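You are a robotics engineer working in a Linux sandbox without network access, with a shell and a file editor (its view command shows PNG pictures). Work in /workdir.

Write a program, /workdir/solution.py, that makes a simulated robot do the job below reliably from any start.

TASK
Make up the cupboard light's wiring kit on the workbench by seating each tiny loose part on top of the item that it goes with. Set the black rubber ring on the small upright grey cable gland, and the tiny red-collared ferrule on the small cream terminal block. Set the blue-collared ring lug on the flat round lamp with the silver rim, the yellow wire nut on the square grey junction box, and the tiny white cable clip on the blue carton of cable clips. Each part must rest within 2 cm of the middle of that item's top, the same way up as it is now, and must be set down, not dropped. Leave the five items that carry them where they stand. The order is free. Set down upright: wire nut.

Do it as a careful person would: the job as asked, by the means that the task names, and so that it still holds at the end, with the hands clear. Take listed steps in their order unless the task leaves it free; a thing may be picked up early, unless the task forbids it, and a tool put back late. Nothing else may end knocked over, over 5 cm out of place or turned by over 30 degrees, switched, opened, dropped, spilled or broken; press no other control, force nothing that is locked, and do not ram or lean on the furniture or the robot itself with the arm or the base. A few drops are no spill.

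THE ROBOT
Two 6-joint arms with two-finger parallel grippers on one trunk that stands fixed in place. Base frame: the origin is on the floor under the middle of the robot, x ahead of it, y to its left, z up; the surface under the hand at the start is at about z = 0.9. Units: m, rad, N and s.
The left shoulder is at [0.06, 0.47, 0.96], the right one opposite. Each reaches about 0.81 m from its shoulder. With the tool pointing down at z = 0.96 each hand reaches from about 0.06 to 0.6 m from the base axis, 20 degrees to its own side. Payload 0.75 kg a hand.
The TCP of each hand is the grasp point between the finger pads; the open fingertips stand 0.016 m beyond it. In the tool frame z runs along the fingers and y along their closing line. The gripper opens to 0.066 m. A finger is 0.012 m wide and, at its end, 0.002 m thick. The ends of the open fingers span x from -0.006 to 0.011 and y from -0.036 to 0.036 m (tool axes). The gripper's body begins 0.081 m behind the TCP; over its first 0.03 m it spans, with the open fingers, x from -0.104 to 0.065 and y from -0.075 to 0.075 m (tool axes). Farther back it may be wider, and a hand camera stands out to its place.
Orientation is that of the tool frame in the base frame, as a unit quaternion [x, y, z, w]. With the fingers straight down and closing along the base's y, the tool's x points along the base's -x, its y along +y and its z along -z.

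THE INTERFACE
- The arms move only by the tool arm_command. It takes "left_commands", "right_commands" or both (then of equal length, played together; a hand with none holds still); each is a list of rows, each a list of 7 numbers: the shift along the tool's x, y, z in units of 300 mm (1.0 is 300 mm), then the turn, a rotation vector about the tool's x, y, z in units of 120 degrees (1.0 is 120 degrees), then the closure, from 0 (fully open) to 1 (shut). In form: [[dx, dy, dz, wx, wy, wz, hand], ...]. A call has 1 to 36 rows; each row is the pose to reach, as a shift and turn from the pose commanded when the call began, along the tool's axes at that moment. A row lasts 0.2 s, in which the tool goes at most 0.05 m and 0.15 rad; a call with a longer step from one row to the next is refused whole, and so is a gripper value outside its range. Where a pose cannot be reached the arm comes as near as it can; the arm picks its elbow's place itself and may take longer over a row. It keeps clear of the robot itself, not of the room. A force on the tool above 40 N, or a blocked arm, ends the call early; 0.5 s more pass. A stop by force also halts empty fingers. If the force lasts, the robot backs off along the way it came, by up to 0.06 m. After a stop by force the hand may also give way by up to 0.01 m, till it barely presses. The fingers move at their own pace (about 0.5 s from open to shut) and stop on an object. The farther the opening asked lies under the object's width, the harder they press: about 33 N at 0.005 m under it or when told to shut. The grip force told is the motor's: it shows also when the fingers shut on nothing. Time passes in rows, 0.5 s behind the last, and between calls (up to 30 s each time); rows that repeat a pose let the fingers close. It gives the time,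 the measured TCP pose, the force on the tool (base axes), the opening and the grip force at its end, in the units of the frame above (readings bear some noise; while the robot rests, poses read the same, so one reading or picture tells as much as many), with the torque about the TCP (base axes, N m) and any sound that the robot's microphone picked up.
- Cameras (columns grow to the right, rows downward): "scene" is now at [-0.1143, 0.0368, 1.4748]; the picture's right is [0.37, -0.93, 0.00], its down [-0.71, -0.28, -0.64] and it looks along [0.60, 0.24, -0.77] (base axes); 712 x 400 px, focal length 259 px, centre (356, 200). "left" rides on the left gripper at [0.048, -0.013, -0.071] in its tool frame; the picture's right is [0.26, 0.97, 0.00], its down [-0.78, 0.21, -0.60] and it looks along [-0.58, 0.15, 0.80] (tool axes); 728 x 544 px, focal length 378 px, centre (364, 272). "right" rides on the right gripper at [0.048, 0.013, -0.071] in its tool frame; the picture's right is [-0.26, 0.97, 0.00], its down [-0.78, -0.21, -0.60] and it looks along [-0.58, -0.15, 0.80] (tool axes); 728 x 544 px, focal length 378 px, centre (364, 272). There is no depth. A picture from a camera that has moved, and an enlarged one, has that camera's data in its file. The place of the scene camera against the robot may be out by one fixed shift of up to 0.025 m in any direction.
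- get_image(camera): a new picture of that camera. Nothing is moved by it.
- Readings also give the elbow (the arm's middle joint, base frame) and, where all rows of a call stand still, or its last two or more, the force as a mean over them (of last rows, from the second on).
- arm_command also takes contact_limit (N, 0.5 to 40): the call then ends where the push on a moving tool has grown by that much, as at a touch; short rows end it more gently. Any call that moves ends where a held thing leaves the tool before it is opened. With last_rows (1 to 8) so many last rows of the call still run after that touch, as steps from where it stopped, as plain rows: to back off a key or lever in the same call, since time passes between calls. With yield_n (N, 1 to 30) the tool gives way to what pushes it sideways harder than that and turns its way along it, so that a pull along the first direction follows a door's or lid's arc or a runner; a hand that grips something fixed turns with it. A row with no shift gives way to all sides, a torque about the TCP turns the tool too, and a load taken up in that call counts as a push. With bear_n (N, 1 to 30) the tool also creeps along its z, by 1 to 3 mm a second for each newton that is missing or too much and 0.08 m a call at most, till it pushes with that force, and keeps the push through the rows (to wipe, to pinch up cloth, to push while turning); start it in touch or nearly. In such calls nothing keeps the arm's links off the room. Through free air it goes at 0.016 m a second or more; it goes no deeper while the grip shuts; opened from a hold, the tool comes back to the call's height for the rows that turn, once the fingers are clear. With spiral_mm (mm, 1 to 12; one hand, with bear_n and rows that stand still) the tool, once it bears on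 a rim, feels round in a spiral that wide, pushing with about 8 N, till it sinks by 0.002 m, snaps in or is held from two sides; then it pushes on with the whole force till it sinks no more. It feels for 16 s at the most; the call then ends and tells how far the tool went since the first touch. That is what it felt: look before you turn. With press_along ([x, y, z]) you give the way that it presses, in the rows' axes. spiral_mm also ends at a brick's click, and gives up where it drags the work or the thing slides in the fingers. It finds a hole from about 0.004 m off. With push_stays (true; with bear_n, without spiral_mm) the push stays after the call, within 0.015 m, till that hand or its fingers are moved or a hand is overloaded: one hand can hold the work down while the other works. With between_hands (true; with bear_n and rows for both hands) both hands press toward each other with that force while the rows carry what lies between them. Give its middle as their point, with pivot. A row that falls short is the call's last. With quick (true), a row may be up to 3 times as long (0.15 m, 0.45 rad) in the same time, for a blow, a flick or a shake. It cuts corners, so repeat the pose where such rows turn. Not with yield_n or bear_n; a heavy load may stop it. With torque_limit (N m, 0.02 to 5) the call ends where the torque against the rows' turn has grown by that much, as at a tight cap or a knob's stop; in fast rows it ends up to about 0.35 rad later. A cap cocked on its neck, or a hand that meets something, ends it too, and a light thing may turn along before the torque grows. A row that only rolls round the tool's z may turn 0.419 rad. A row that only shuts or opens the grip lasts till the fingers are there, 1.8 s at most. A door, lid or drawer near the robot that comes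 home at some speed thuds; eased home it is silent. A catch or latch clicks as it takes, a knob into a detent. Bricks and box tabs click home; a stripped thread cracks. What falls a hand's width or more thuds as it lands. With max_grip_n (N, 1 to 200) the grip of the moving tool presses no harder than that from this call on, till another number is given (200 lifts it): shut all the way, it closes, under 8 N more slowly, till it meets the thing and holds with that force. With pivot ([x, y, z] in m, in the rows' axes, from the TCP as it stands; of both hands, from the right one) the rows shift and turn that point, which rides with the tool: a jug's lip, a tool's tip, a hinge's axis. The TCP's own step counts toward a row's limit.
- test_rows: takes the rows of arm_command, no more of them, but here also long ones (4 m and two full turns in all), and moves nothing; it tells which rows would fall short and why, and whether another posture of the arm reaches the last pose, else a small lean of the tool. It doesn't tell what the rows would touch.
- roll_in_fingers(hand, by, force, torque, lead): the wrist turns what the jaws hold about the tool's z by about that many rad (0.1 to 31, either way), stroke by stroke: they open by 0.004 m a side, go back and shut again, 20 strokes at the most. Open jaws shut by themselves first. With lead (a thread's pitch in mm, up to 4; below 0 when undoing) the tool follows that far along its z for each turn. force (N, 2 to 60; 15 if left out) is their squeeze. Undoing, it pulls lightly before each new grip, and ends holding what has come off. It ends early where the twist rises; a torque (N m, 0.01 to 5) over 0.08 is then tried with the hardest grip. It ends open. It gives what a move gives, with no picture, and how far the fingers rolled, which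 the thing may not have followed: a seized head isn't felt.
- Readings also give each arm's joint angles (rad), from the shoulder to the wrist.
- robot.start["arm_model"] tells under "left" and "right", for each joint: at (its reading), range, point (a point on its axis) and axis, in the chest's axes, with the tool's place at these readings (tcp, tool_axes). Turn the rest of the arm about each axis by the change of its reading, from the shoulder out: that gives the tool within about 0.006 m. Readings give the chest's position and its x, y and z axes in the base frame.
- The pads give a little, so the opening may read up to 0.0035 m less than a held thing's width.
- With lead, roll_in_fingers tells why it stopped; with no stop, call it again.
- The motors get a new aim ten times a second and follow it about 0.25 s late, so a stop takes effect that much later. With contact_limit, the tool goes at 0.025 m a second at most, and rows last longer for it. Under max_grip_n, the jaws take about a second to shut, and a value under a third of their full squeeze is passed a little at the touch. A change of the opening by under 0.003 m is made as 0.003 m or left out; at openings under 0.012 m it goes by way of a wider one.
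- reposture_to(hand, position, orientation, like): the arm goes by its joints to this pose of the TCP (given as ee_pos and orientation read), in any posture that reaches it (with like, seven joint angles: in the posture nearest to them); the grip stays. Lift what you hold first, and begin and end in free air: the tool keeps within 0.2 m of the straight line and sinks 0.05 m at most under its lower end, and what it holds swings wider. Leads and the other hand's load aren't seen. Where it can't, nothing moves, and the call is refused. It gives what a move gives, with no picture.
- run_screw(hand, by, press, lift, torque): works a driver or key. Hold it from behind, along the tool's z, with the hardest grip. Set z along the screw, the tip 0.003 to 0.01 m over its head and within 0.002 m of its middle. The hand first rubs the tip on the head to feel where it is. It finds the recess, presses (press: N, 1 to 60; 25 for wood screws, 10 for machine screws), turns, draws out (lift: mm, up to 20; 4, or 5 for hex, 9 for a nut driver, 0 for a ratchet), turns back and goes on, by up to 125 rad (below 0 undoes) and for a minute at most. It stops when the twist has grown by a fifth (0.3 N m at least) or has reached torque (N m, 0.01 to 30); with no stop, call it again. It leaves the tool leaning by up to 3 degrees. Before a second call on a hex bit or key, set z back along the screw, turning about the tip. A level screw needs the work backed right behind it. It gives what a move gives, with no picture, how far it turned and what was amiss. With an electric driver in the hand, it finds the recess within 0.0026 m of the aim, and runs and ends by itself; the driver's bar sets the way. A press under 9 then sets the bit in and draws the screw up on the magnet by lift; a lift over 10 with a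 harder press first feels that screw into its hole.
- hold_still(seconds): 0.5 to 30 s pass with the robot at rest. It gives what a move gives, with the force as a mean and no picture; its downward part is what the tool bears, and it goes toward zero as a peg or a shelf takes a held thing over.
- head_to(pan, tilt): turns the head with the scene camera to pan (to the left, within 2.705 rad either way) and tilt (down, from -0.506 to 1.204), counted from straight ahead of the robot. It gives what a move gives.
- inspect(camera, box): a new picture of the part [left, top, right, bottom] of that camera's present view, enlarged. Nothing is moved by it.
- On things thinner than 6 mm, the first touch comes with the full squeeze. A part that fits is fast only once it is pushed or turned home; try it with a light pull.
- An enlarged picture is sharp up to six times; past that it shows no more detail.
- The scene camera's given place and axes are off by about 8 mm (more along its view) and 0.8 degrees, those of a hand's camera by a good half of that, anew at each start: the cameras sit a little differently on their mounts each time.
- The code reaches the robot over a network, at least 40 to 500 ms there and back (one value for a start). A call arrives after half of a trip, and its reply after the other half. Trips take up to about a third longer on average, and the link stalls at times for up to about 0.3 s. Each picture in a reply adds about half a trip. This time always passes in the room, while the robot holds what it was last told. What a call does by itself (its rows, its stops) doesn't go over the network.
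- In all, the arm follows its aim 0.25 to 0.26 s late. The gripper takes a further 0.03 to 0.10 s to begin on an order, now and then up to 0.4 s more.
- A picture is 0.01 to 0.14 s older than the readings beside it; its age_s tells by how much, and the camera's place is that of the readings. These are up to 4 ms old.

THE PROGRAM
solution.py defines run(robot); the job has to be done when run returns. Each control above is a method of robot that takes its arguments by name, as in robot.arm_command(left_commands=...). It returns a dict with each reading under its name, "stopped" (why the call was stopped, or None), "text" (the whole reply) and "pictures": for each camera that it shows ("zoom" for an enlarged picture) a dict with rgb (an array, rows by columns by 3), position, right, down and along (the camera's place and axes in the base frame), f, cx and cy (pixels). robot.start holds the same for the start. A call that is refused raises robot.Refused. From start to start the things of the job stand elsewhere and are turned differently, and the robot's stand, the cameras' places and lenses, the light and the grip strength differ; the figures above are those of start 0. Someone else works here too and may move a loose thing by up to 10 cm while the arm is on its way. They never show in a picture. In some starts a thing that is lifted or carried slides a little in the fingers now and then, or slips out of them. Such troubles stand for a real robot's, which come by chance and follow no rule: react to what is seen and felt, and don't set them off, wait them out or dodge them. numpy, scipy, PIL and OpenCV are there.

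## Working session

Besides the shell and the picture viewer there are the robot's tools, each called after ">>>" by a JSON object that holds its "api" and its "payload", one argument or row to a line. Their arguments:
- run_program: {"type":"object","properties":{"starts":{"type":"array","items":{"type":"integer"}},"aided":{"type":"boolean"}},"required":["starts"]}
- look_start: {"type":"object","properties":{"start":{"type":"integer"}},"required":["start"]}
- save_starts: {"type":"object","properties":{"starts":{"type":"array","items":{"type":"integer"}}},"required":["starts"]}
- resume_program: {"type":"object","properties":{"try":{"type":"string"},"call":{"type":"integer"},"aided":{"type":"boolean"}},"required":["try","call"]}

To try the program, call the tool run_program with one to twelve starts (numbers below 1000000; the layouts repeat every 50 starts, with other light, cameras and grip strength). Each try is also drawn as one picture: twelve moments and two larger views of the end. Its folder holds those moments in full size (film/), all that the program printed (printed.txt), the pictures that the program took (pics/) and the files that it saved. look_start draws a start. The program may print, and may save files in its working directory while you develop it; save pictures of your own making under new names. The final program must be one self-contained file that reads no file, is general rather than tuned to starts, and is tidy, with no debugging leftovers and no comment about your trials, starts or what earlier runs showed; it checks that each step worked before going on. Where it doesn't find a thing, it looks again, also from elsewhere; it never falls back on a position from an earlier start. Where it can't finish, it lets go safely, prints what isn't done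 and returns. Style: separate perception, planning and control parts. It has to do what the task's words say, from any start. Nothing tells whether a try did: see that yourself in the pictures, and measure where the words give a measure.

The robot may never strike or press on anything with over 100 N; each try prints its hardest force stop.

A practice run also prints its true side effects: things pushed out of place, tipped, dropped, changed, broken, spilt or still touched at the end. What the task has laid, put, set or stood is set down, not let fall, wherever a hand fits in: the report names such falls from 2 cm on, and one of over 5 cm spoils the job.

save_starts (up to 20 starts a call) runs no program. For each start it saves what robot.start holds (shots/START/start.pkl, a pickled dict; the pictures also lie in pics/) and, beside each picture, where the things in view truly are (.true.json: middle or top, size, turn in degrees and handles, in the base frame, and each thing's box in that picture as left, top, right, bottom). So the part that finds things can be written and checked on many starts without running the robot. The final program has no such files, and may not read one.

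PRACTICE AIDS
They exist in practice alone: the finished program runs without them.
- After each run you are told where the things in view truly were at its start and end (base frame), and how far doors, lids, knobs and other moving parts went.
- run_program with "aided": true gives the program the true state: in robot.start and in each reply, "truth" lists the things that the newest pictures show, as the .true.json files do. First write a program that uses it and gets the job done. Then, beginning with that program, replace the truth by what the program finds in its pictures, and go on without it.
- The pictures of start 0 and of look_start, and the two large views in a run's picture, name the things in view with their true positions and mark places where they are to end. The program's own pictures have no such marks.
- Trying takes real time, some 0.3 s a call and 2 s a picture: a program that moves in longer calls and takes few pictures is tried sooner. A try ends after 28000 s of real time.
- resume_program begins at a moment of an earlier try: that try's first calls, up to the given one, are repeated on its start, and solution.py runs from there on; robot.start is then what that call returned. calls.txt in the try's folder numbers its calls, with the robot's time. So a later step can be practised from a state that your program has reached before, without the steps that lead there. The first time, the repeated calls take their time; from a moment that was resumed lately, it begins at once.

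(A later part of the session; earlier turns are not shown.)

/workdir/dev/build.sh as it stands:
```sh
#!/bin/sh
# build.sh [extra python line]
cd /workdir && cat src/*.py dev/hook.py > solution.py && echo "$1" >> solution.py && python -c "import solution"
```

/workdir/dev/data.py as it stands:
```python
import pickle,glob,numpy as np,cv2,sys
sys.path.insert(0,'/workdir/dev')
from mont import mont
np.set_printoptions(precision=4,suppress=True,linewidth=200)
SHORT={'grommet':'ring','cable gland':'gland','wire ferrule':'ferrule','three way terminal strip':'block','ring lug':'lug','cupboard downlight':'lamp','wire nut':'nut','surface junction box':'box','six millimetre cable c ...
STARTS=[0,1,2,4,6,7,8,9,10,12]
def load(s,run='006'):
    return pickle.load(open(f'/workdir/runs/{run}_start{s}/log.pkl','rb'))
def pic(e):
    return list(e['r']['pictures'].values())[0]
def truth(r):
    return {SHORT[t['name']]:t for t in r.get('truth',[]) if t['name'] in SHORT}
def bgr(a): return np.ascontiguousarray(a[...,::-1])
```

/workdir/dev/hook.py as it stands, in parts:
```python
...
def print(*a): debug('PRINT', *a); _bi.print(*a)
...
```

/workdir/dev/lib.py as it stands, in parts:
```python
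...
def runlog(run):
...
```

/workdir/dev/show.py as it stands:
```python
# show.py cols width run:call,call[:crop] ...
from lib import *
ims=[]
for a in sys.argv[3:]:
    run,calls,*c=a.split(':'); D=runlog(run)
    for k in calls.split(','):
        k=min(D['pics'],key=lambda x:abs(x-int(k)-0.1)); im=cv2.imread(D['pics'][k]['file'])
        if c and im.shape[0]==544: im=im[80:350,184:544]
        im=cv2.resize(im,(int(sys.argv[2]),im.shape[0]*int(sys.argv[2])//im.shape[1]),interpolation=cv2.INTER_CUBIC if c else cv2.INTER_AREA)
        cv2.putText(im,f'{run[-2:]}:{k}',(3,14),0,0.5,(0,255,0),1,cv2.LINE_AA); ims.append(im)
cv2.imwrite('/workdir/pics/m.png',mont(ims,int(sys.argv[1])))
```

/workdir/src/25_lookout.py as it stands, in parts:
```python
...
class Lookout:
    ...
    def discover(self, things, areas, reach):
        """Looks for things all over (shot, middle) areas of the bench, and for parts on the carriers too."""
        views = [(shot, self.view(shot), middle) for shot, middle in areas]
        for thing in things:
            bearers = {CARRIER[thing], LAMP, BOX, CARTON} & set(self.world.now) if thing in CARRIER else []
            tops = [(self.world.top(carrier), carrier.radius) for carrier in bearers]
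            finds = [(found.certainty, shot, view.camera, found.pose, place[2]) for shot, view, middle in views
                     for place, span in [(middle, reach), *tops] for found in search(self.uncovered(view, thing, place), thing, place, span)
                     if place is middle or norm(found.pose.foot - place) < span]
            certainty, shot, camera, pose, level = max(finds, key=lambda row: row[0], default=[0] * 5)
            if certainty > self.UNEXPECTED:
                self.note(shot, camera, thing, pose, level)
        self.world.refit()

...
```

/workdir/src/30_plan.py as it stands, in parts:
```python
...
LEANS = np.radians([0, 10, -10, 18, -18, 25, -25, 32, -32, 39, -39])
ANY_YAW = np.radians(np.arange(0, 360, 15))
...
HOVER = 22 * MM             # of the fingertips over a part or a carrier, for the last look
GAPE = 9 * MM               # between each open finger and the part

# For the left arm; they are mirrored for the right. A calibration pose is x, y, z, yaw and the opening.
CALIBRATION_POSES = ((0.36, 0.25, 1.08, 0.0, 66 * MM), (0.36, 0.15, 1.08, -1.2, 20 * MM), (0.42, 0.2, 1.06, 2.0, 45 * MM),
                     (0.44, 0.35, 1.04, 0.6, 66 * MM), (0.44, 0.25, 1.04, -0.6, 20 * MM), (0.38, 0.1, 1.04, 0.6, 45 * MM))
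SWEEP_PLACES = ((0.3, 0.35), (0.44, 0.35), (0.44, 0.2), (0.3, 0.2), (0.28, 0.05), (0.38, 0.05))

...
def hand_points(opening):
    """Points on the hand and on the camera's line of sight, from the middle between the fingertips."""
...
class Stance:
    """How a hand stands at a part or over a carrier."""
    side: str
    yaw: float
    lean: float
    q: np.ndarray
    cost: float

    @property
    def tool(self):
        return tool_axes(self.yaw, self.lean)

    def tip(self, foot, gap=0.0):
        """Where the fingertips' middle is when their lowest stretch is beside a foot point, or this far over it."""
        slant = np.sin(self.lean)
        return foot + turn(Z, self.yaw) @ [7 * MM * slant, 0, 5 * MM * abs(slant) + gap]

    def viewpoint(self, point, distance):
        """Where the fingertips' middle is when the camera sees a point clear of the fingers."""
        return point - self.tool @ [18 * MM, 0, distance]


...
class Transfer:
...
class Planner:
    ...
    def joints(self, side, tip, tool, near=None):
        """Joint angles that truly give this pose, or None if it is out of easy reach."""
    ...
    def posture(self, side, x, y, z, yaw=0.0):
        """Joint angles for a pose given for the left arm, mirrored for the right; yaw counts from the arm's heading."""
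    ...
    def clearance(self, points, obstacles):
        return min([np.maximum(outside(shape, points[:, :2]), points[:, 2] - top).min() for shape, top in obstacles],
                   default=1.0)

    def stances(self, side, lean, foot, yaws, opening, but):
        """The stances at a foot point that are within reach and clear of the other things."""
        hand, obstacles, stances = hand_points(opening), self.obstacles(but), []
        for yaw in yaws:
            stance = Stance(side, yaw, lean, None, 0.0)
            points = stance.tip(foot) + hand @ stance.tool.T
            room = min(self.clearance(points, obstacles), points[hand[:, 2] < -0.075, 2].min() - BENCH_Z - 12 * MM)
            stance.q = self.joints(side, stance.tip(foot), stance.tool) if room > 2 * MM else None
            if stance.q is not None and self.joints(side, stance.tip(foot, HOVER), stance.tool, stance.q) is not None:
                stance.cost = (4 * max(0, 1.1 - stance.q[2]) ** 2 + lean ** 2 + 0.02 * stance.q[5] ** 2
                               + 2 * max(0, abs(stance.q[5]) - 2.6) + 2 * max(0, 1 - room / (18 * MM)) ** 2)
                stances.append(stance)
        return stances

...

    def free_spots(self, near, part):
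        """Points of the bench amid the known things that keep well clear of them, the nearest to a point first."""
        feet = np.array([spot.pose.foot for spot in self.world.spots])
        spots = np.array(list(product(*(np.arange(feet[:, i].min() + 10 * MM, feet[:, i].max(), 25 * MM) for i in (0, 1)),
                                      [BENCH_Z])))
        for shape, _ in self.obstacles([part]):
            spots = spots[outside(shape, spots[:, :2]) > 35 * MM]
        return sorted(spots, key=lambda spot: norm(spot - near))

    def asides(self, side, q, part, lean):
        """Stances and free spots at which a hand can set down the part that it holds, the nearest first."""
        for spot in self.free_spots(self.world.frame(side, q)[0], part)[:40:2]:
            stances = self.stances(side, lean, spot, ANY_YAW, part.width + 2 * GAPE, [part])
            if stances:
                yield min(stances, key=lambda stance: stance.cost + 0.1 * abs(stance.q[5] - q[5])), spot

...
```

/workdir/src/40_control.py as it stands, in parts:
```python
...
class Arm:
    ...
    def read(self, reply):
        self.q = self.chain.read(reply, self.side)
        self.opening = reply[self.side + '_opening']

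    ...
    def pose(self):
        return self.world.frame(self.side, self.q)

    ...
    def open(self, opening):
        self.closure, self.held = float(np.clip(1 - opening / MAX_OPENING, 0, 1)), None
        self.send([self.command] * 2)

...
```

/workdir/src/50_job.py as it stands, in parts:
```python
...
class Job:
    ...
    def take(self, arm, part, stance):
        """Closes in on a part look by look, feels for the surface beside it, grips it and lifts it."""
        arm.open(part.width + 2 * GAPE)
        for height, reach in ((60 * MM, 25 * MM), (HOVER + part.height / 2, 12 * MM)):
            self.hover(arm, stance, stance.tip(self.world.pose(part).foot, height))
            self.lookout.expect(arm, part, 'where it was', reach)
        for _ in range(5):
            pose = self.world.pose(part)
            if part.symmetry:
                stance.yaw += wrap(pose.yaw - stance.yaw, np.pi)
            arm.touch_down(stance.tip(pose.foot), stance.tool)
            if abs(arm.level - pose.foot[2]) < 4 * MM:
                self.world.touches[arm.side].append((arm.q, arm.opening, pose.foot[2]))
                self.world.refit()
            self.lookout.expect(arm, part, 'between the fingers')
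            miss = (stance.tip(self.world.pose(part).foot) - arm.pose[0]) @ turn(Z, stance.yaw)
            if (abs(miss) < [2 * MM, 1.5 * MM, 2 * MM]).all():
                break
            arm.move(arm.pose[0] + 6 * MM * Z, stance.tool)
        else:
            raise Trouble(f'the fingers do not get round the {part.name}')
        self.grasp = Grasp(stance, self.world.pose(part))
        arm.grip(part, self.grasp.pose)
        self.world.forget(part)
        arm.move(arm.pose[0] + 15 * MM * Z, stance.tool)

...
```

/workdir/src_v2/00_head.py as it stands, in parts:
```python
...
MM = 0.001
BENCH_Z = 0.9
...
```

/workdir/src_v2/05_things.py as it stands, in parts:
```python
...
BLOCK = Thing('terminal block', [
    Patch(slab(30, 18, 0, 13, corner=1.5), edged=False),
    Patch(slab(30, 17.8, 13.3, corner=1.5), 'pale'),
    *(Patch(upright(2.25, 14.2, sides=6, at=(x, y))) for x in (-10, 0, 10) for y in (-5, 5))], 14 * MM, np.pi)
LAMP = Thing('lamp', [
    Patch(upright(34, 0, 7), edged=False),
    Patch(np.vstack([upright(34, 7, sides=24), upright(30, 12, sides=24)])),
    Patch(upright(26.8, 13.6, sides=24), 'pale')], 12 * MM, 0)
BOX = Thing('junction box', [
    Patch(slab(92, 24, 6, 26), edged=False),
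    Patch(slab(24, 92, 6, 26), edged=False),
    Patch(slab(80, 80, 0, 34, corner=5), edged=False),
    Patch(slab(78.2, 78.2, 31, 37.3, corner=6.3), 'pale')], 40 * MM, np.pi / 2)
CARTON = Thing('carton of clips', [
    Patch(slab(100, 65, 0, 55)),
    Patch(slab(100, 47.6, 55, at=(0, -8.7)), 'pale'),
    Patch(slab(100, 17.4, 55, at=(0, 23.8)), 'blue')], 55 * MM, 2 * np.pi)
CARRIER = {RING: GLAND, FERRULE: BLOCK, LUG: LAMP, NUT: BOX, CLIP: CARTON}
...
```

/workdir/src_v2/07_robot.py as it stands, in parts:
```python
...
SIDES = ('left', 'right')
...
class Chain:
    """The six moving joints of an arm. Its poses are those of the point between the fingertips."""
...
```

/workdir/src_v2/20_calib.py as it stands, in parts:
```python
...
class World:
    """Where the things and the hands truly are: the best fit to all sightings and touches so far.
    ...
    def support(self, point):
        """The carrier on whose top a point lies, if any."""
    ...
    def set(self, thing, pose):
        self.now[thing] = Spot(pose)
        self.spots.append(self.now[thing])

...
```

>>> {"api": "run_program", "payload": {
  "starts": [51,54,57],
  "aided": true
}}

```text
start 51: the program ran to its end; ended at 962 s after 533 calls; force stops 0; side effects: cable clip1 tipped; wire nut6 tipped; grommet1 tipped; wire nut6 was dropped, not set down; picture: runs/012_start51/film.png
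truly, at the start (base frame, m): wire nut middle [0.353, -0.036, 0.911], turned -71.0 degrees; surface junction box middle [0.478, -0.27, 0.92], turned 113.0 degrees; ring lug middle [0.343, -0.136, 0.903], turned -12.0 degrees; cupboard downlight middle [0.457, -0.028, 0.906], turned -100.0 degrees; three way terminal strip middle [0.368, 0.057, 0.907], turned 142.0 degrees; grommet middle [0.273, 0.03, 0.903], turned 29.0 degrees; cable gland middle [0.437, 0.144, 0.915], turned 173.0 degrees; six millimetre cable clip middle [0.293, 0.285, 0.904], turned 164.0 degrees; cable clip box middle [0.444, 0.37, 0.927], turned 79.0 degrees; front panel dowel middle [0.584, 0.272, 0.931], slid to 0.0 (shut 0.0, open 0.01); hinge plate screw middle [0.637, -0.131, 0.928], turned to 0.0 degrees (shut 0.0, open 1080.0); middle panel dowel middle [0.664, 0.274, 0.931], slid to 0.0 (shut 0.0, open 0.01); misplaced screw middle [0.669, 0.079, 0.917], turned to 1080.0 degrees (shut 0.0, open 1080.0)
truly, at the end (base frame, m): wire nut middle [0.387, -0.147, 0.905], turned -89.0 degrees; surface junction box middle [0.478, -0.27, 0.92], turned 113.0 degrees; ring lug middle [0.46, -0.026, 0.915], turned 45.0 degrees; cupboard downlight middle [0.457, -0.027, 0.906], turned -100.0 degrees; wire ferrule middle [0.367, 0.054, 0.917], turned 135.0 degrees; three way terminal strip middle [0.368, 0.057, 0.907], turned 142.0 degrees; grommet middle [0.438, 0.143, 0.933], turned -90.0 degrees; cable gland middle [0.437, 0.142, 0.915], turned 173.0 degrees; six millimetre cable clip middle [0.444, 0.368, 0.959], turned -13.0 degrees; cable clip box middle [0.443, 0.368, 0.927], turned 79.0 degrees; moisture meter power button middle [0.346, 0.695, 0.929], slid to -0.0 (shut 0.0, open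 0.002); moisture meter middle [0.377, 0.702, 0.913], turned -78.0 degrees; press-in hinge middle [0.364, -0.753, 0.912], turned -10.0 degrees; distance meter power button middle [0.343, 0.793, 0.931], slid to -0.0 (shut 0.0, open 0.002); measure button middle [0.373, 0.79, 0.931], slid to -0.0 (shut 0.0, open 0.002); distance meter middle [0.37, 0.79, 0.914], turned -96.0 degrees
truly, parts that move: front panel dowel slides from 0 (shut) to 10 (open) mm: 0 at the start, 0 to 0 on the way, 0 at the end; hinge plate screw turns from 0 (shut) to 1080 (open) degrees: 0 at the start, 0 to 0 on the way, 0 at the end; middle panel dowel slides from 0 (shut) to 10 (open) mm: 0 at the start, 0 to 0 on the way, 0 at the end; misplaced screw turns from 0 (shut) to 1080 (open) degrees: 1080 at the start, 1080 to 1080 on the way, 1080 at the end; moisture meter power button slides from 0 (shut) to 2 (open) mm: -0 at the start, -0 to -0 on the way, -0 at the end; distance meter power button slides from 0 (shut) to 2 (open) mm: -0 at the start, -0 to -0 on the way, -0 at the end; measure button slides from 0 (shut) to 2 (open) mm: -0 at the start, -0 to -0 on the way, -0 at the end; back runner screw turns from 0 (shut) to 1080 (open) degrees: 0 at the start, 0 to 0 on the way, 0 at the end
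Trouble: the ferrule is not in the fingers.
Trouble: the rubber ring is not in the fingers.
Trouble: the ring lug is not in the fingers.
Trouble: the wire nut is not in the fingers.
Trouble: the wire nut is not between the fingers.
Trouble: the cable clip is not in the fingers.
Trouble: the cable clip is not where it was set down.
Trouble: the wire nut is not between the fingers.
Trouble: the wire nut is not between the fingers.
Trouble: the cable clip is not in the fingers.
Trouble: the cable clip is not in the fingers.
Trouble: the pose is out of reach.
Trouble: the pose is out of reach.
Trouble: the pose is out of reach.
Trouble: the cable clip is not in the fingers.
Not done: the wire nut is not on the junction box.
Not done: the cable clip is not on the carton of clips.

start 54: the program ran to its end; ended at 548 s after 295 calls; force stops 0; side effects: wire ferrule4 tipped; grommet1 tipped; picture: runs/012_start54/film.png
truly, at the start (base frame, m): wire nut middle [0.364, -0.224, 0.911], turned 89.0 degrees; surface junction box middle [0.447, -0.254, 0.92], turned 12.0 degrees; ring lug middle [0.379, -0.12, 0.903], turned 43.0 degrees; cupboard downlight middle [0.487, -0.097, 0.906], turned -165.0 degrees; wire ferrule middle [0.302, 0.049, 0.903], turned 84.0 degrees; three way terminal strip middle [0.394, 0.064, 0.907], turned -5.0 degrees; grommet middle [0.398, 0.17, 0.903], turned -94.0 degrees; cable gland middle [0.448, 0.178, 0.915], turned -89.0 degrees; six millimetre cable clip middle [0.3, 0.135, 0.904], turned -108.0 degrees; cable clip box middle [0.456, 0.353, 0.927], turned -19.0 degrees; front panel dowel middle [0.584, 0.272, 0.931], slid to 0.0 (shut 0.0, open 0.01); hinge plate screw middle [0.637, -0.132, 0.928],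 turned to 0.0 degrees (shut 0.0, open 1080.0); misplaced screw middle [0.669, 0.079, 0.917], turned to 1080.0 degrees (shut 0.0, open 1080.0)
truly, at the end (base frame, m): wire nut middle [0.445, -0.254, 0.951], turned 88.0 degrees; surface junction box middle [0.447, -0.254, 0.92], turned 12.0 degrees; ring lug middle [0.49, -0.094, 0.915], turned 45.0 degrees; cupboard downlight middle [0.489, -0.096, 0.906], turned -165.0 degrees; three way terminal strip middle [0.395, 0.063, 0.907], turned -5.0 degrees; grommet middle [0.45, 0.178, 0.933], turned -42.0 degrees; cable gland middle [0.453, 0.181, 0.915], turned -92.0 degrees; six millimetre cable clip middle [0.457, 0.352, 0.959], turned -59.0 degrees; cable clip box middle [0.456, 0.353, 0.927], turned -19.0 degrees; moisture meter middle [0.377, 0.701, 0.913], turned -78.0 degrees; press-in hinge middle [0.364, -0.753, 0.912], turned -10.0 degrees; measure button middle [0.373, 0.79, 0.931], slid to -0.0 (shut 0.0, open 0.002); distance meter middle [0.37, 0.79, 0.914], turned -96.0 degrees; glue block middle [0.59, -0.62, 0.915], turned -76.0 degrees; press-in hinge middle [0.334, -0.904, 0.912], turned 6.0 degrees; rubber mallet middle [0.345, 0.961, 0.927], turned -87.0 degrees
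truly, parts that move: front panel dowel slides from 0 (shut) to 10 (open) mm: 0 at the start, 0 to 0 on the way, 0 at the end; hinge plate screw turns from 0 (shut) to 1080 (open) degrees: 0 at the start, 0 to 0 on the way, 0 at the end; misplaced screw turns from 0 (shut) to 1080 (open) degrees: 1080 at the start, 1080 to 1080 on the way, 1080 at the end; middle panel dowel slides from 0 (shut) to 10 (open) mm: 0 at the start, 0 to 0 on the way, 0 at the end; measure button slides from 0 (shut) to 2 (open) mm: -0 at the start, -0 to -0 on the way, -0 at the end; cam lock turns from 0 (shut) to 180 (open) degrees: 0 at the start, 0 to 0 on the way, 0 at the end; back runner screw turns from 0 (shut) to 1080 (open) degrees: 0 at the start, 0 to 0 on the way, 0 at the end; back runner screw thread slides from 0 (shut) to 9 (open) mm: 0 at the start, 0 to 0 on the way, 0 at the end
Trouble: the ferrule is not in the fingers.
Trouble: the rubber ring is not in the fingers.
Trouble: the ring lug is not in the fingers.
Trouble: the cable clip is not in the fingers.

start 57: the program ran to its end; ended at 905 s after 524 calls; force stops 0; side effects: wire nut6 tipped; picture: runs/012_start57/film.png
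truly, at the start (base frame, m): wire nut middle [0.309, -0.2, 0.911], turned -16.0 degrees; surface junction box middle [0.427, -0.18, 0.92], turned -162.0 degrees; ring lug middle [0.337, -0.139, 0.903], turned 178.0 degrees; cupboard downlight middle [0.369, -0.034, 0.906], turned -69.0 degrees; wire ferrule middle [0.466, -0.059, 0.903], turned 19.0 degrees; three way terminal strip middle [0.395, 0.065, 0.907], turned -152.0 degrees; grommet middle [0.314, 0.175, 0.903], turned -161.0 degrees; cable gland middle [0.48, 0.07, 0.915], turned 168.0 degrees; six millimetre cable clip middle [0.272, 0.215, 0.904], turned -166.0 degrees; cable clip box middle [0.438, 0.248, 0.927], turned -89.0 degrees; front panel dowel middle [0.584, 0.272, 0.931], slid to 0.0 (shut 0.0, open 0.01); hinge plate screw middle [0.637, -0.132, 0.928], turned to 0.0 degrees (shut 0.0, open 1080.0); hinge plate screw thread middle [0.637, -0.132, 0.923], slid to 0.0 (shut 0.0, open 0.009); misplaced screw middle [0.669, 0.079, 0.917], turned to 1080.0 degrees (shut 0.0, open 1080.0)
truly, at the end (base frame, m): wire nut middle [0.369, -0.193, 0.905], turned -18.0 degrees; surface junction box middle [0.427, -0.18, 0.92], turned -162.0 degrees; ring lug middle [0.359, -0.086, 0.903], turned -177.0 degrees; cupboard downlight middle [0.369, -0.034, 0.906], turned -69.0 degrees; wire ferrule middle [0.395, 0.065, 0.917], turned 45.0 degrees; three way terminal strip middle [0.396, 0.065, 0.907], turned -151.0 degrees; grommet middle [0.48, 0.07, 0.933], turned -150.0 degrees; cable gland middle [0.482, 0.068, 0.915], turned 166.0 degrees; cable clip box middle [0.438, 0.248, 0.927], turned -89.0 degrees; moisture meter power button middle [0.347, 0.695, 0.929], slid to -0.0 (shut 0.0,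 open 0.002); moisture meter middle [0.377, 0.701, 0.913], turned -78.0 degrees; press-in hinge middle [0.364, -0.753, 0.912], turned -10.0 degrees; distance meter power button middle [0.344, 0.793, 0.931], slid to -0.0 (shut 0.0, open 0.002); measure button middle [0.373, 0.79, 0.931], slid to -0.0 (shut 0.0, open 0.002); distance meter middle [0.37, 0.79, 0.914], turned -96.0 degrees; glue block middle [0.59, -0.62, 0.915], turned -76.0 degrees
truly, parts that move: front panel dowel slides from 0 (shut) to 10 (open) mm: 0 at the start, 0 to 0 on the way, 0 at the end; hinge plate screw turns from 0 (shut) to 1080 (open) degrees: 0 at the start, 0 to 0 on the way, 0 at the end; hinge plate screw thread slides from 0 (shut) to 9 (open) mm: 0 at the start, 0 to 0 on the way, 0 at the end; misplaced screw turns from 0 (shut) to 1080 (open) degrees: 1080 at the start, 1080 to 1080 on the way, 1080 at the end; middle panel dowel slides from 0 (shut) to 10 (open) mm: 0 at the start, 0 to 0 on the way, 0 at the end; moisture meter power button slides from 0 (shut) to 2 (open) mm: -0 at the start, -0 to -0 on the way, -0 at the end; distance meter power button slides from 0 (shut) to 2 (open) mm: -0 at the start, -0 to -0 on the way, -0 at the end; measure button slides from 0 (shut) to 2 (open) mm: -0 at the start, -0 to -0 on the way, -0 at the end
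Trouble: the ferrule is not in the fingers.
Trouble: the rubber ring is not in the fingers.
Trouble: the ring lug is not in the fingers.
Trouble: the ring lug is out of reach.
Trouble: the wire nut is not in the fingers.
Trouble: the pose is out of reach.
Trouble: the pose is out of reach.
Trouble: the pose is out of reach.
Trouble: the pose is out of reach.
Trouble: the pose is out of reach.
Trouble: the pose is out of reach.
Trouble: the pose is out of reach.
Trouble: the pose is out of reach.
Trouble: the pose is out of reach.
Trouble: the pose is out of reach.
Trouble: the pose is out of reach.
Trouble: the pose is out of reach.
Trouble: the pose is out of reach.
Trouble: the pose is out of reach.
Trouble: the pose is out of reach.
Not done: the ring lug is not on the lamp.
Not done: the wire nut is not on the junction box.
Not done: the cable clip is not on the carton of clips.
```

```bash
cd /workdir && for s in 51 54 57; do echo "=== $s"; grep -E "FAULT|PRINT|PART|RELAY|survey| G |    set" -A0 runs/012_start$s/debug.txt | grep -v '^--' | sed -E 's/ +/ /g; s/ [0-9]+s\]/]/' | awk '{a[NR]=$0} END{for(i=1;i<=NR;i++) if(i>11) printf "%s|", a[i]}' | sed -E 's/\|(\[[0-9]+\] (PART|RELAY))/\n\1/g' | sed -E "s/'//g; s/cable gland, terminal block/g,b/g; s/ missing \[\]//g; s/Trouble: //g" | cut -c1-420; echo; grep -A3 FAULT runs/012_start$s/debug.txt | grep truth | sed -E 's/ +/ /g'; done
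```

```text
=== 51
[11] PART ferrule 0.22 l18 q1.1 l18 q1.5|[23] set lamp [454. -36.6 900. ]|[23] set ferrule [458.1 41.5 900. ]|[36] G 6.20|[37] FAULT drop:ferrule|[40] PRINT the ferrule is not in the fingers.|[47] set ferrule [421.9 42.5 900. ]|[47] survey unseen [ferrule]
[47] PART ferrule 0.09 l10 q1.1 l10 q1.3|[61] G 6.10|[74] set ferrule [368.8 55.4 914. ]
[77] PART rubber ring 0.00 l0 q1.3 l0 q1.2|[88] G 19.90|[89] FAULT drop:ring|[92] PRINT the rubber ring is not in the fingers.|[99] set rubber ring [396.5 85.8 900. ]|[99] survey unseen [rubber ring, terminal block]
[99] PART rubber ring 0.08 l0 q1.2 l0 q1.2|[110] G 19.80|[125] set rubber ring [439.5 143.6 930. ]
[128] PART ring lug 0.32 r18 q1.7 r18 q1.0|[142] set ring lug [ 335. -127.8 900. ]|[150] G 6.20|[151] FAULT drop:lug|[154] PRINT the ring lug is not in the fingers.|[161] set ring lug [404. -70.9 900. ]|[161] survey unseen [ring lug, g,b]
[161] PART ring lug 0.28 r18 q1.4 r18 q1.0|[176] G 6.10|[187] set ring lug [453.8 -30.5 912. ]
[190] PART wire nut 0.00 r0 q1.1 r0 q1.4|[202] G 12.20|[203] FAULT drop:nut|[206] PRINT the wire nut is not in the fingers.|[213] set wire nut [ 375.4 -150.5 900. ]|[213] survey unseen [wire nut, g,b]
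[213] PART wire nut 0.00 r0 q1.5 r0 q1.4|[223] PRINT the wire nut is not between the fingers.|[230] set wire nut [ 374.2 -150.4 900. ]|[230] survey unseen [wire nut, g,b]
[230] PART cable clip 0.01 l0 q2.2 l0 q1.7|[242] G 7.00|[243] FAULT drop:clip|[246] PRINT the cable clip is not in the fingers.|[253] set cable clip [381.2 316.3 900. ]|[253] survey unseen [g,b, cable clip]
[253] PART cable clip 1.37 l25 q2.3 l25 q2.0|[270] G 6.90|[284] set cable clip [442.9 365.6 955. ]|[287] PRINT the cable clip is not where it was set down.|[293] survey unseen [g,b, cable clip] missing [cable clip]|[305] set cable clip [420.4 325.4 955. ]
[305] PART wire nut 0.00 r0 q1.5 r0 q1.4|[317] PRINT the wire nut is not between the fingers.|[324] set wire nut [ 373.3 -149.6 900. ]|[324] survey unseen [wire nut, g,b, cable clip]
[324] PART wire nut 0.00 r0 q1.5 r0 q1.4|[334] PRINT the wire nut is not between the fingers.|[341] set wire nut [ 373.2 -149.5 900. ]|[341] survey unseen [wire nut, g,b, cable clip]
[341] PART cable clip 0.06 l0 q1.7 l0 q1.7|[371] G 0.00|[371] PRINT the cable clip is not in the fingers.|[378] survey unseen [g,b, cable clip] missing [cable clip]|[390] set cable clip [420.3 324.5 955. ]
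[390] PART cable clip 0.06 l0 q1.7 l0 q1.7|[424] G 0.00|[424] PRINT the cable clip is not in the fingers.|[431] survey unseen [g,b, cable clip] missing [cable clip]|[447] PRINT the pose is out of reach.|[453] survey unseen [g,b, cable clip] missing [cable clip]|[469] PRINT the pose is out of reach.|[475] survey unseen [g,b, cable clip] missing [cable clip]|[491] PRINT the pose is out of reach.|[497] survey unseen [g,
[509] PART cable clip 0.06 l0 q1.7 l0 q1.7|[526] G 0.00|[526] PRINT the cable clip is not in the fingers.|[533] survey unseen [g,b, cable clip] missing [cable clip]|[533] PRINT Not done: the wire nut is not on the junction box.|[533] PRINT Not done: the cable clip is not on the carton of clips.|

[38 80s] truth: ferrule 0.419 0.045 0.94 145 1
[39 81s] truth: ferrule 0.419 0.046 0.903 144 0
[90 169s] truth: ring 0.366 0.07 0.944 45 1
[91 170s] truth: ferrule 0.367 0.054 0.917 135 0; ring 0.394 0.085 0.903 -136 180
[152 288s] truth: lug 0.405 -0.069 0.939 15 3
[153 289s] truth: lug 0.409 -0.069 0.903 19 0
[204 382s] truth: nut 0.441 -0.144 0.957 -87 2
[205 383s] truth: nut 0.387 -0.147 0.905 -89 98
[244 457s] truth: clip 0.38 0.309 0.965 172 0
[245 458s] truth: clip 0.383 0.32 0.904 -29 90
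=== 54
[11] PART ferrule 0.09 l0 q1.3 l0 q1.0|[31] G 6.50|[32] FAULT drop:ferrule|[35] PRINT the ferrule is not in the fingers.|[42] set ferrule [345.1 74.6 900. ]|[42] survey unseen [ferrule]
[42] PART ferrule 0.24 l-10 q1.3 l-10 q1.2|[53] G 6.20|[67] set ferrule [398.9 65. 914. ]
[70] PART rubber ring 0.02 l0 q1.5 l0 q1.2|[81] G 20.80|[82] FAULT drop:ring|[85] PRINT the rubber ring is not in the fingers.|[92] survey unseen [rubber ring, terminal block] missing [rubber ring]|[101] set rubber ring [433.9 168.2 900. ]
[101] PART rubber ring 0.55 l10 q1.4 l10 q1.4|[112] G 20.50|[122] set rubber ring [453.6 177.6 930. ]
[125] PART ring lug 0.15 r10 q1.6 r10 q1.0|[154] G 6.20|[155] FAULT drop:lug|[158] PRINT the ring lug is not in the fingers.|[165] set ring lug [ 439.7 -103.2 900. ]|[165] survey unseen [ring lug, g,b]
[165] PART ring lug 1.74 r18 q1.5 r18 q1.2|[180] G 6.20|[196] set ring lug [490.2 -97.5 912. ]
[199] PART wire nut 0.06 r0 q1.8 r0 q1.5|[210] G 11.80|[211] FAULT drop:nut|[229] set wire nut [ 450.2 -252.5 940. ]
[232] PART cable clip 0.03 l0 q1.7 l0 q1.6|[247] G 7.40|[248] FAULT drop:clip|[251] PRINT the cable clip is not in the fingers.|[258] set cable clip [401.6 212.5 900. ]|[258] survey unseen [g,b, cable clip]
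[258] PART cable clip 0.20 l10 q1.7 l10 q1.7|[276] G 7.10|[286] set cable clip [462.2 352. 955. ]|[295] survey unseen [g,b, cable clip]|

[33 73s] truth: ferrule 0.352 0.056 0.936 125 1
[34 74s] truth: ferrule 0.34 0.074 0.903 51 60
[83 163s] truth: ring 0.434 0.171 0.947 -94 0
[84 164s] truth: ring 0.429 0.169 0.907 -14 159
[156 299s] truth: lug 0.441 -0.099 0.939 44 0
[157 301s] truth: lug 0.441 -0.099 0.903 44 0
[212 403s] truth: nut 0.416 -0.234 0.966 89 1
[213 405s] truth: nut 0.416 -0.234 0.951 89 0
[215 410s] truth: nut 0.464 -0.258 0.976 89 0
[249 472s] truth: clip 0.397 0.214 0.954 -84 1
[250 473s] truth: clip 0.397 0.214 0.904 -92 0
=== 57
[11] PART ferrule 0.55 r25 q1.3 r25 q0.9|[39] G 6.20|[40] FAULT drop:ferrule|[43] PRINT the ferrule is not in the fingers.|[50] set ferrule [425. 5.7 900. ]|[50] survey unseen [ferrule]
[50] PART ferrule 0.57 r25 q1.1 r25 q0.9|[61] G 6.20|[74] set ferrule [384.9 66. 914. ]
[77] PART rubber ring 0.20 l18 q2.1 l18 q1.1|[100] G 20.50|[101] FAULT drop:ring|[104] PRINT the rubber ring is not in the fingers.|[111] set rubber ring [401.5 108.3 900. ]|[111] survey unseen [rubber ring, terminal block]
[111] PART rubber ring 0.22 l18 q1.6 l18 q1.0|[123] G 20.00|[141] set rubber ring [479.7 64.8 930. ]
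[144] PART ring lug 0.10 r10 q1.7 r10 q1.2|[157] G 6.20|[158] FAULT drop:lug|[161] PRINT the ring lug is not in the fingers.|[168] set ring lug [362.5 -89.9 900. ]|[168] survey unseen [ring lug, g,b]|[168] PRINT the ring lug is out of reach.|[172] survey unseen [g,b]
[172] PART wire nut 0.00 r0 q1.9 r0 q1.4|[183] G 11.90|[184] FAULT drop:nut|[187] PRINT the wire nut is not in the fingers.|[194] survey unseen [wire nut, g,b] missing [wire nut]|[210] PRINT the pose is out of reach.|[216] survey unseen [wire nut, g,b] missing [wire nut]|[232] PRINT the pose is out of reach.|[238] survey unseen [wire nut, g,b] missing [wire nut]|[254] PRINT the pose is out of reach.|[260] survey unse

[41 82s] truth: ferrule 0.434 0.004 0.938 32 1
[42 83s] truth: ferrule 0.436 0.005 0.903 32 0
[102 208s] truth: ring 0.403 0.107 0.957 -161 1
[103 209s] truth: ring 0.401 0.113 0.903 -163 0
[159 312s] truth: lug 0.359 -0.084 0.939 -174 1
[160 313s] truth: lug 0.359 -0.086 0.903 -177 0
[185 364s] truth: nut 0.375 -0.175 0.966 -24 0
[186 366s] truth: nut 0.369 -0.193 0.905 -18 98
```

```bash
cd /workdir/dev && cat > t14.py <<'EOF'
from lib import *
np.set_printoptions(precision=2, suppress=True, linewidth=200)
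D=runlog('012_start57'); W=World({h:Chain(D['start'],h) for h in SIDES}); P=Planner(W)
for p in [(0.33,0.62,1.12),(0.34,0.35,1.1)]+[c[:4] for c in CALIBRATION_POSES]+[(*s,1.05) for s in SWEEP_PLACES]:
    out=[]
    for h in SIDES:
        try: out.append(P.posture(h,*p))
        except Trouble: out.append(None)
    print(p,*out)
EOF
python t14.py; python show.py 3 400 012_start51:287,263:c 012_start51:223:c 012_start51:217,219:c 012_start57:193
```

```text
(0.33, 0.62, 1.12) [-0.51 -0.13  1.46 -0.    1.81 -0.  ] [-0.51 -0.13  1.46  0.    1.81 -0.  ]
(0.34, 0.35, 1.1) [ 0.4  -0.16  1.56 -0.    1.74 -0.  ] [ 0.4  -0.16  1.56  0.    1.74 -0.  ]
(0.36, 0.25, 1.08, 0.0) [ 0.63  0.06  1.37 -0.    1.71 -0.  ] [ 0.63  0.06  1.37  0.    1.71 -0.  ]
(0.36, 0.15, 1.08, -1.2) [ 0.82  0.31  1.03 -0.    1.8  -1.19] [ 0.83  0.31  1.03 -0.    1.8  -1.19]
(0.42, 0.2, 1.06, 2.0) [0.64 0.33 1.07 0.   1.74 1.99] [0.64 0.33 1.07 0.   1.74 1.99]
(0.44, 0.35, 1.04, 0.6) [0.3  0.14 1.4  0.   1.6  0.59] [0.3  0.14 1.4  0.   1.6  0.59]
(0.44, 0.25, 1.04, -0.6) [ 0.53  0.29  1.19 -0.    1.66 -0.6 ] [ 0.53  0.29  1.2  -0.    1.66 -0.6 ]
(0.38, 0.1, 1.04, 0.6) [0.85 0.51 0.85 0.   1.78 0.6 ] [0.85 0.51 0.85 0.   1.78 0.6 ]
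(0.3, 0.35, 1.05) [ 0.46 -0.29  1.85 -0.    1.58 -0.  ] [ 0.46 -0.29  1.85  0.    1.58 -0.  ]
(0.44, 0.35, 1.05) [ 0.31  0.15  1.37 -0.    1.63 -0.  ] [ 0.31  0.15  1.37  0.    1.63 -0.  ]
(0.44, 0.2, 1.05) [ 0.62  0.41  0.97 -0.    1.76 -0.  ] [ 0.62  0.41  0.98  0.    1.75 -0.  ]
(0.3, 0.2, 1.05) [ 0.84  0.02  1.53 -0.    1.59 -0.  ] [ 0.84  0.02  1.53  0.    1.59 -0.  ]
(0.28, 0.05, 1.05) [ 1.09  0.45  0.91 -0.    1.78 -0.  ] [ 1.09  0.45  0.92  0.    1.78 -0.  ]
(0.38, 0.05, 1.05) None None
```

View /workdir/pics/m.png

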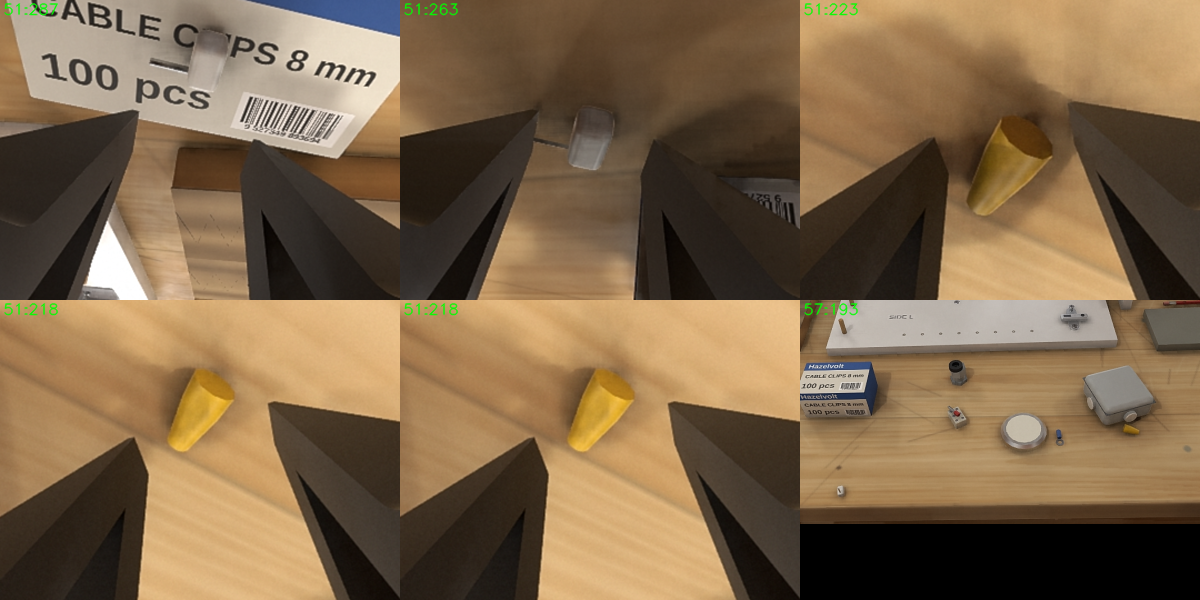

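```bash
cd /workdir && python - <<'EOF'
def sub(f,a,b,n=1):
    s=open(f).read(); assert s.count(a)==n,(f,a,s.count(a)); open(f,'w').write(s.replace(a,b))
p='/workdir/src/30_plan.py'
sub(p,'(0.28, 0.05), (0.38, 0.05))','(0.27, 0.06), (0.37, 0.11))')
sub(p,'''GAPE = 9 * MM               # between each open finger and the part
''','''GAPES = (9 * MM, 4.5 * MM)  # between each open finger and the part: as a rule, and in a tight place
''')
sub(p,'''    lean: float
    q: np.ndarray
    cost: float

    @property
    def tool''','''    lean: float
    opening: float
    q: np.ndarray = None
    cost: float = 0.0

    @property
    def tool''')
s=open(p).read()
a=s.index('    def stances(self'); b=s.index('    def free_spots(')
s=s[:a]+'''    def stances(self, side, lean, part, foot, yaws):
        """The stances for a part at a foot point that are within reach and clear of the other things."""
        obstacles, stances = self.obstacles([part, self.world.support(foot)]), []
        hands = [(part.width + 2 * gape, hand_points(part.width + 2 * gape)) for gape in GAPES]
        for yaw in yaws:
            for tight, (opening, hand) in enumerate(hands):
                stance = Stance(side, yaw, lean, opening)
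                points = stance.tip(foot) + hand @ stance.tool.T
                room = min(self.clearance(points, obstacles), points[hand[:, 2] < -0.075, 2].min() - BENCH_Z - 12 * MM)
                if room > 4 * MM:
                    break
            stance.q = self.joints(side, stance.tip(foot), stance.tool) if room > MM else None
            if stance.q is not None and self.joints(side, stance.tip(foot, HOVER), stance.tool, stance.q) is not None:
                elbow, roll = stance.q[[2, 5]]
                stance.cost = (4 * max(0, 1.1 - elbow) ** 2 + lean ** 2 + 0.02 * roll ** 2 + 2 * max(0, abs(roll) - 2.6)
                               + 2 * max(0, 1 - room / (18 * MM)) ** 2 + 0.7 * tight)
                stances.append(stance)
        return stances

    def transfer(self, part, foot, take_yaws, goal, put_yaws):
        """The best way to take a part at a foot point and to set it down at a goal with the same hand and lean."""
        best, on_block = Transfer(None, None, goal, np.inf), self.world.support(goal) is BLOCK
        for lean, side in product(LEANS, SIDES):
            takes = self.stances(side, lean, part, foot, take_yaws) if 2 * lean ** 2 < best.cost else []
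            puts = self.stances(side, lean, part, goal, put_yaws) if takes else []
            for take, put in product(takes, puts):
                cost = take.cost + put.cost + 0.03 * abs(take.q[5] - put.q[5])
                if on_block:
                    cost += 0.3 * np.sin(put.yaw - self.world.pose(BLOCK).yaw) ** 2
                if cost < best.cost:
                    best = Transfer(take, put, goal, cost)
        return best

'''+s[b:]
s=s.replace("self.stances(side, lean, spot, ANY_YAW, part.width + 2 * GAPE, [part])","self.stances(side, lean, part, spot, ANY_YAW)")
open(p,'w').write(s)
j='/workdir/src/50_job.py'
sub(j,'arm.open(part.width + 2 * GAPE)','arm.open(stance.opening)',3)
l='/workdir/src/25_lookout.py'
sub(l,'''            bearers = {CARRIER[thing], LAMP, BOX, CARTON} & set(self.world.now) if thing in CARRIER else []
''','''            bearers = {CARRIER[thing], LAMP, BOX, CARTON} & set(self.world.now) if thing.vivid else []
''')
EOF
grep -n "GAPE\b" src/*.py; sh dev/build.sh; export OMP_NUM_THREADS=1 OPENBLAS_NUM_THREADS=1;  (python dev/mock.py 7 | tail -4 & python dev/mock.py 10 move:block:-0.05:-0.04 | tail -14; wait)
```

```text
[166 239s] survey unseen ['cable gland', 'terminal block', 'cable clip'] missing []
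[166 239s] end cpu 23.31

{'ring': [-1.0, 1.0, 0.0], 'ferrule': [0.0, -0.0, 0.0], 'lug': [-1.0, -1.0, 0.0], 'nut': [-2.0, -1.0, 0.0], 'clip': [-1.0, 1.0, 0.0]}
[260 376s] PART wire nut 0.11 r10 q2.0 r10 q1.8
[326 465s] PART cable clip 0.07 l0 q1.4 l0 q1.3
[391 556s] PRINT Trouble: the terminal block is not found.
[397 563s] survey unseen ['cable gland', 'terminal block', 'cable clip'] missing ['terminal block']
[435 615s] PRINT Trouble: the terminal block is not found.
[441 622s] survey unseen ['cable gland', 'terminal block', 'cable clip'] missing ['terminal block']
[479 674s] PRINT Trouble: the terminal block is not found.
[485 681s] survey unseen ['cable gland', 'terminal block', 'cable clip'] missing ['terminal block']
[523 733s] PRINT Trouble: the terminal block is not found.
[529 740s] survey unseen ['cable gland', 'terminal block', 'cable clip'] missing ['terminal block']
[529 740s] PRINT Not done: the ferrule is not on the terminal block.
[529 740s] end cpu 71.56

{'ring': [-1.0, 1.0, 0.0], 'ferrule': [41.0, 43.0, -14.0], 'lug': [-1.0, -1.0, 0.0], 'nut': [-2.0, -1.0, 0.0], 'clip': [-1.0, 1.0, 0.0]}
```

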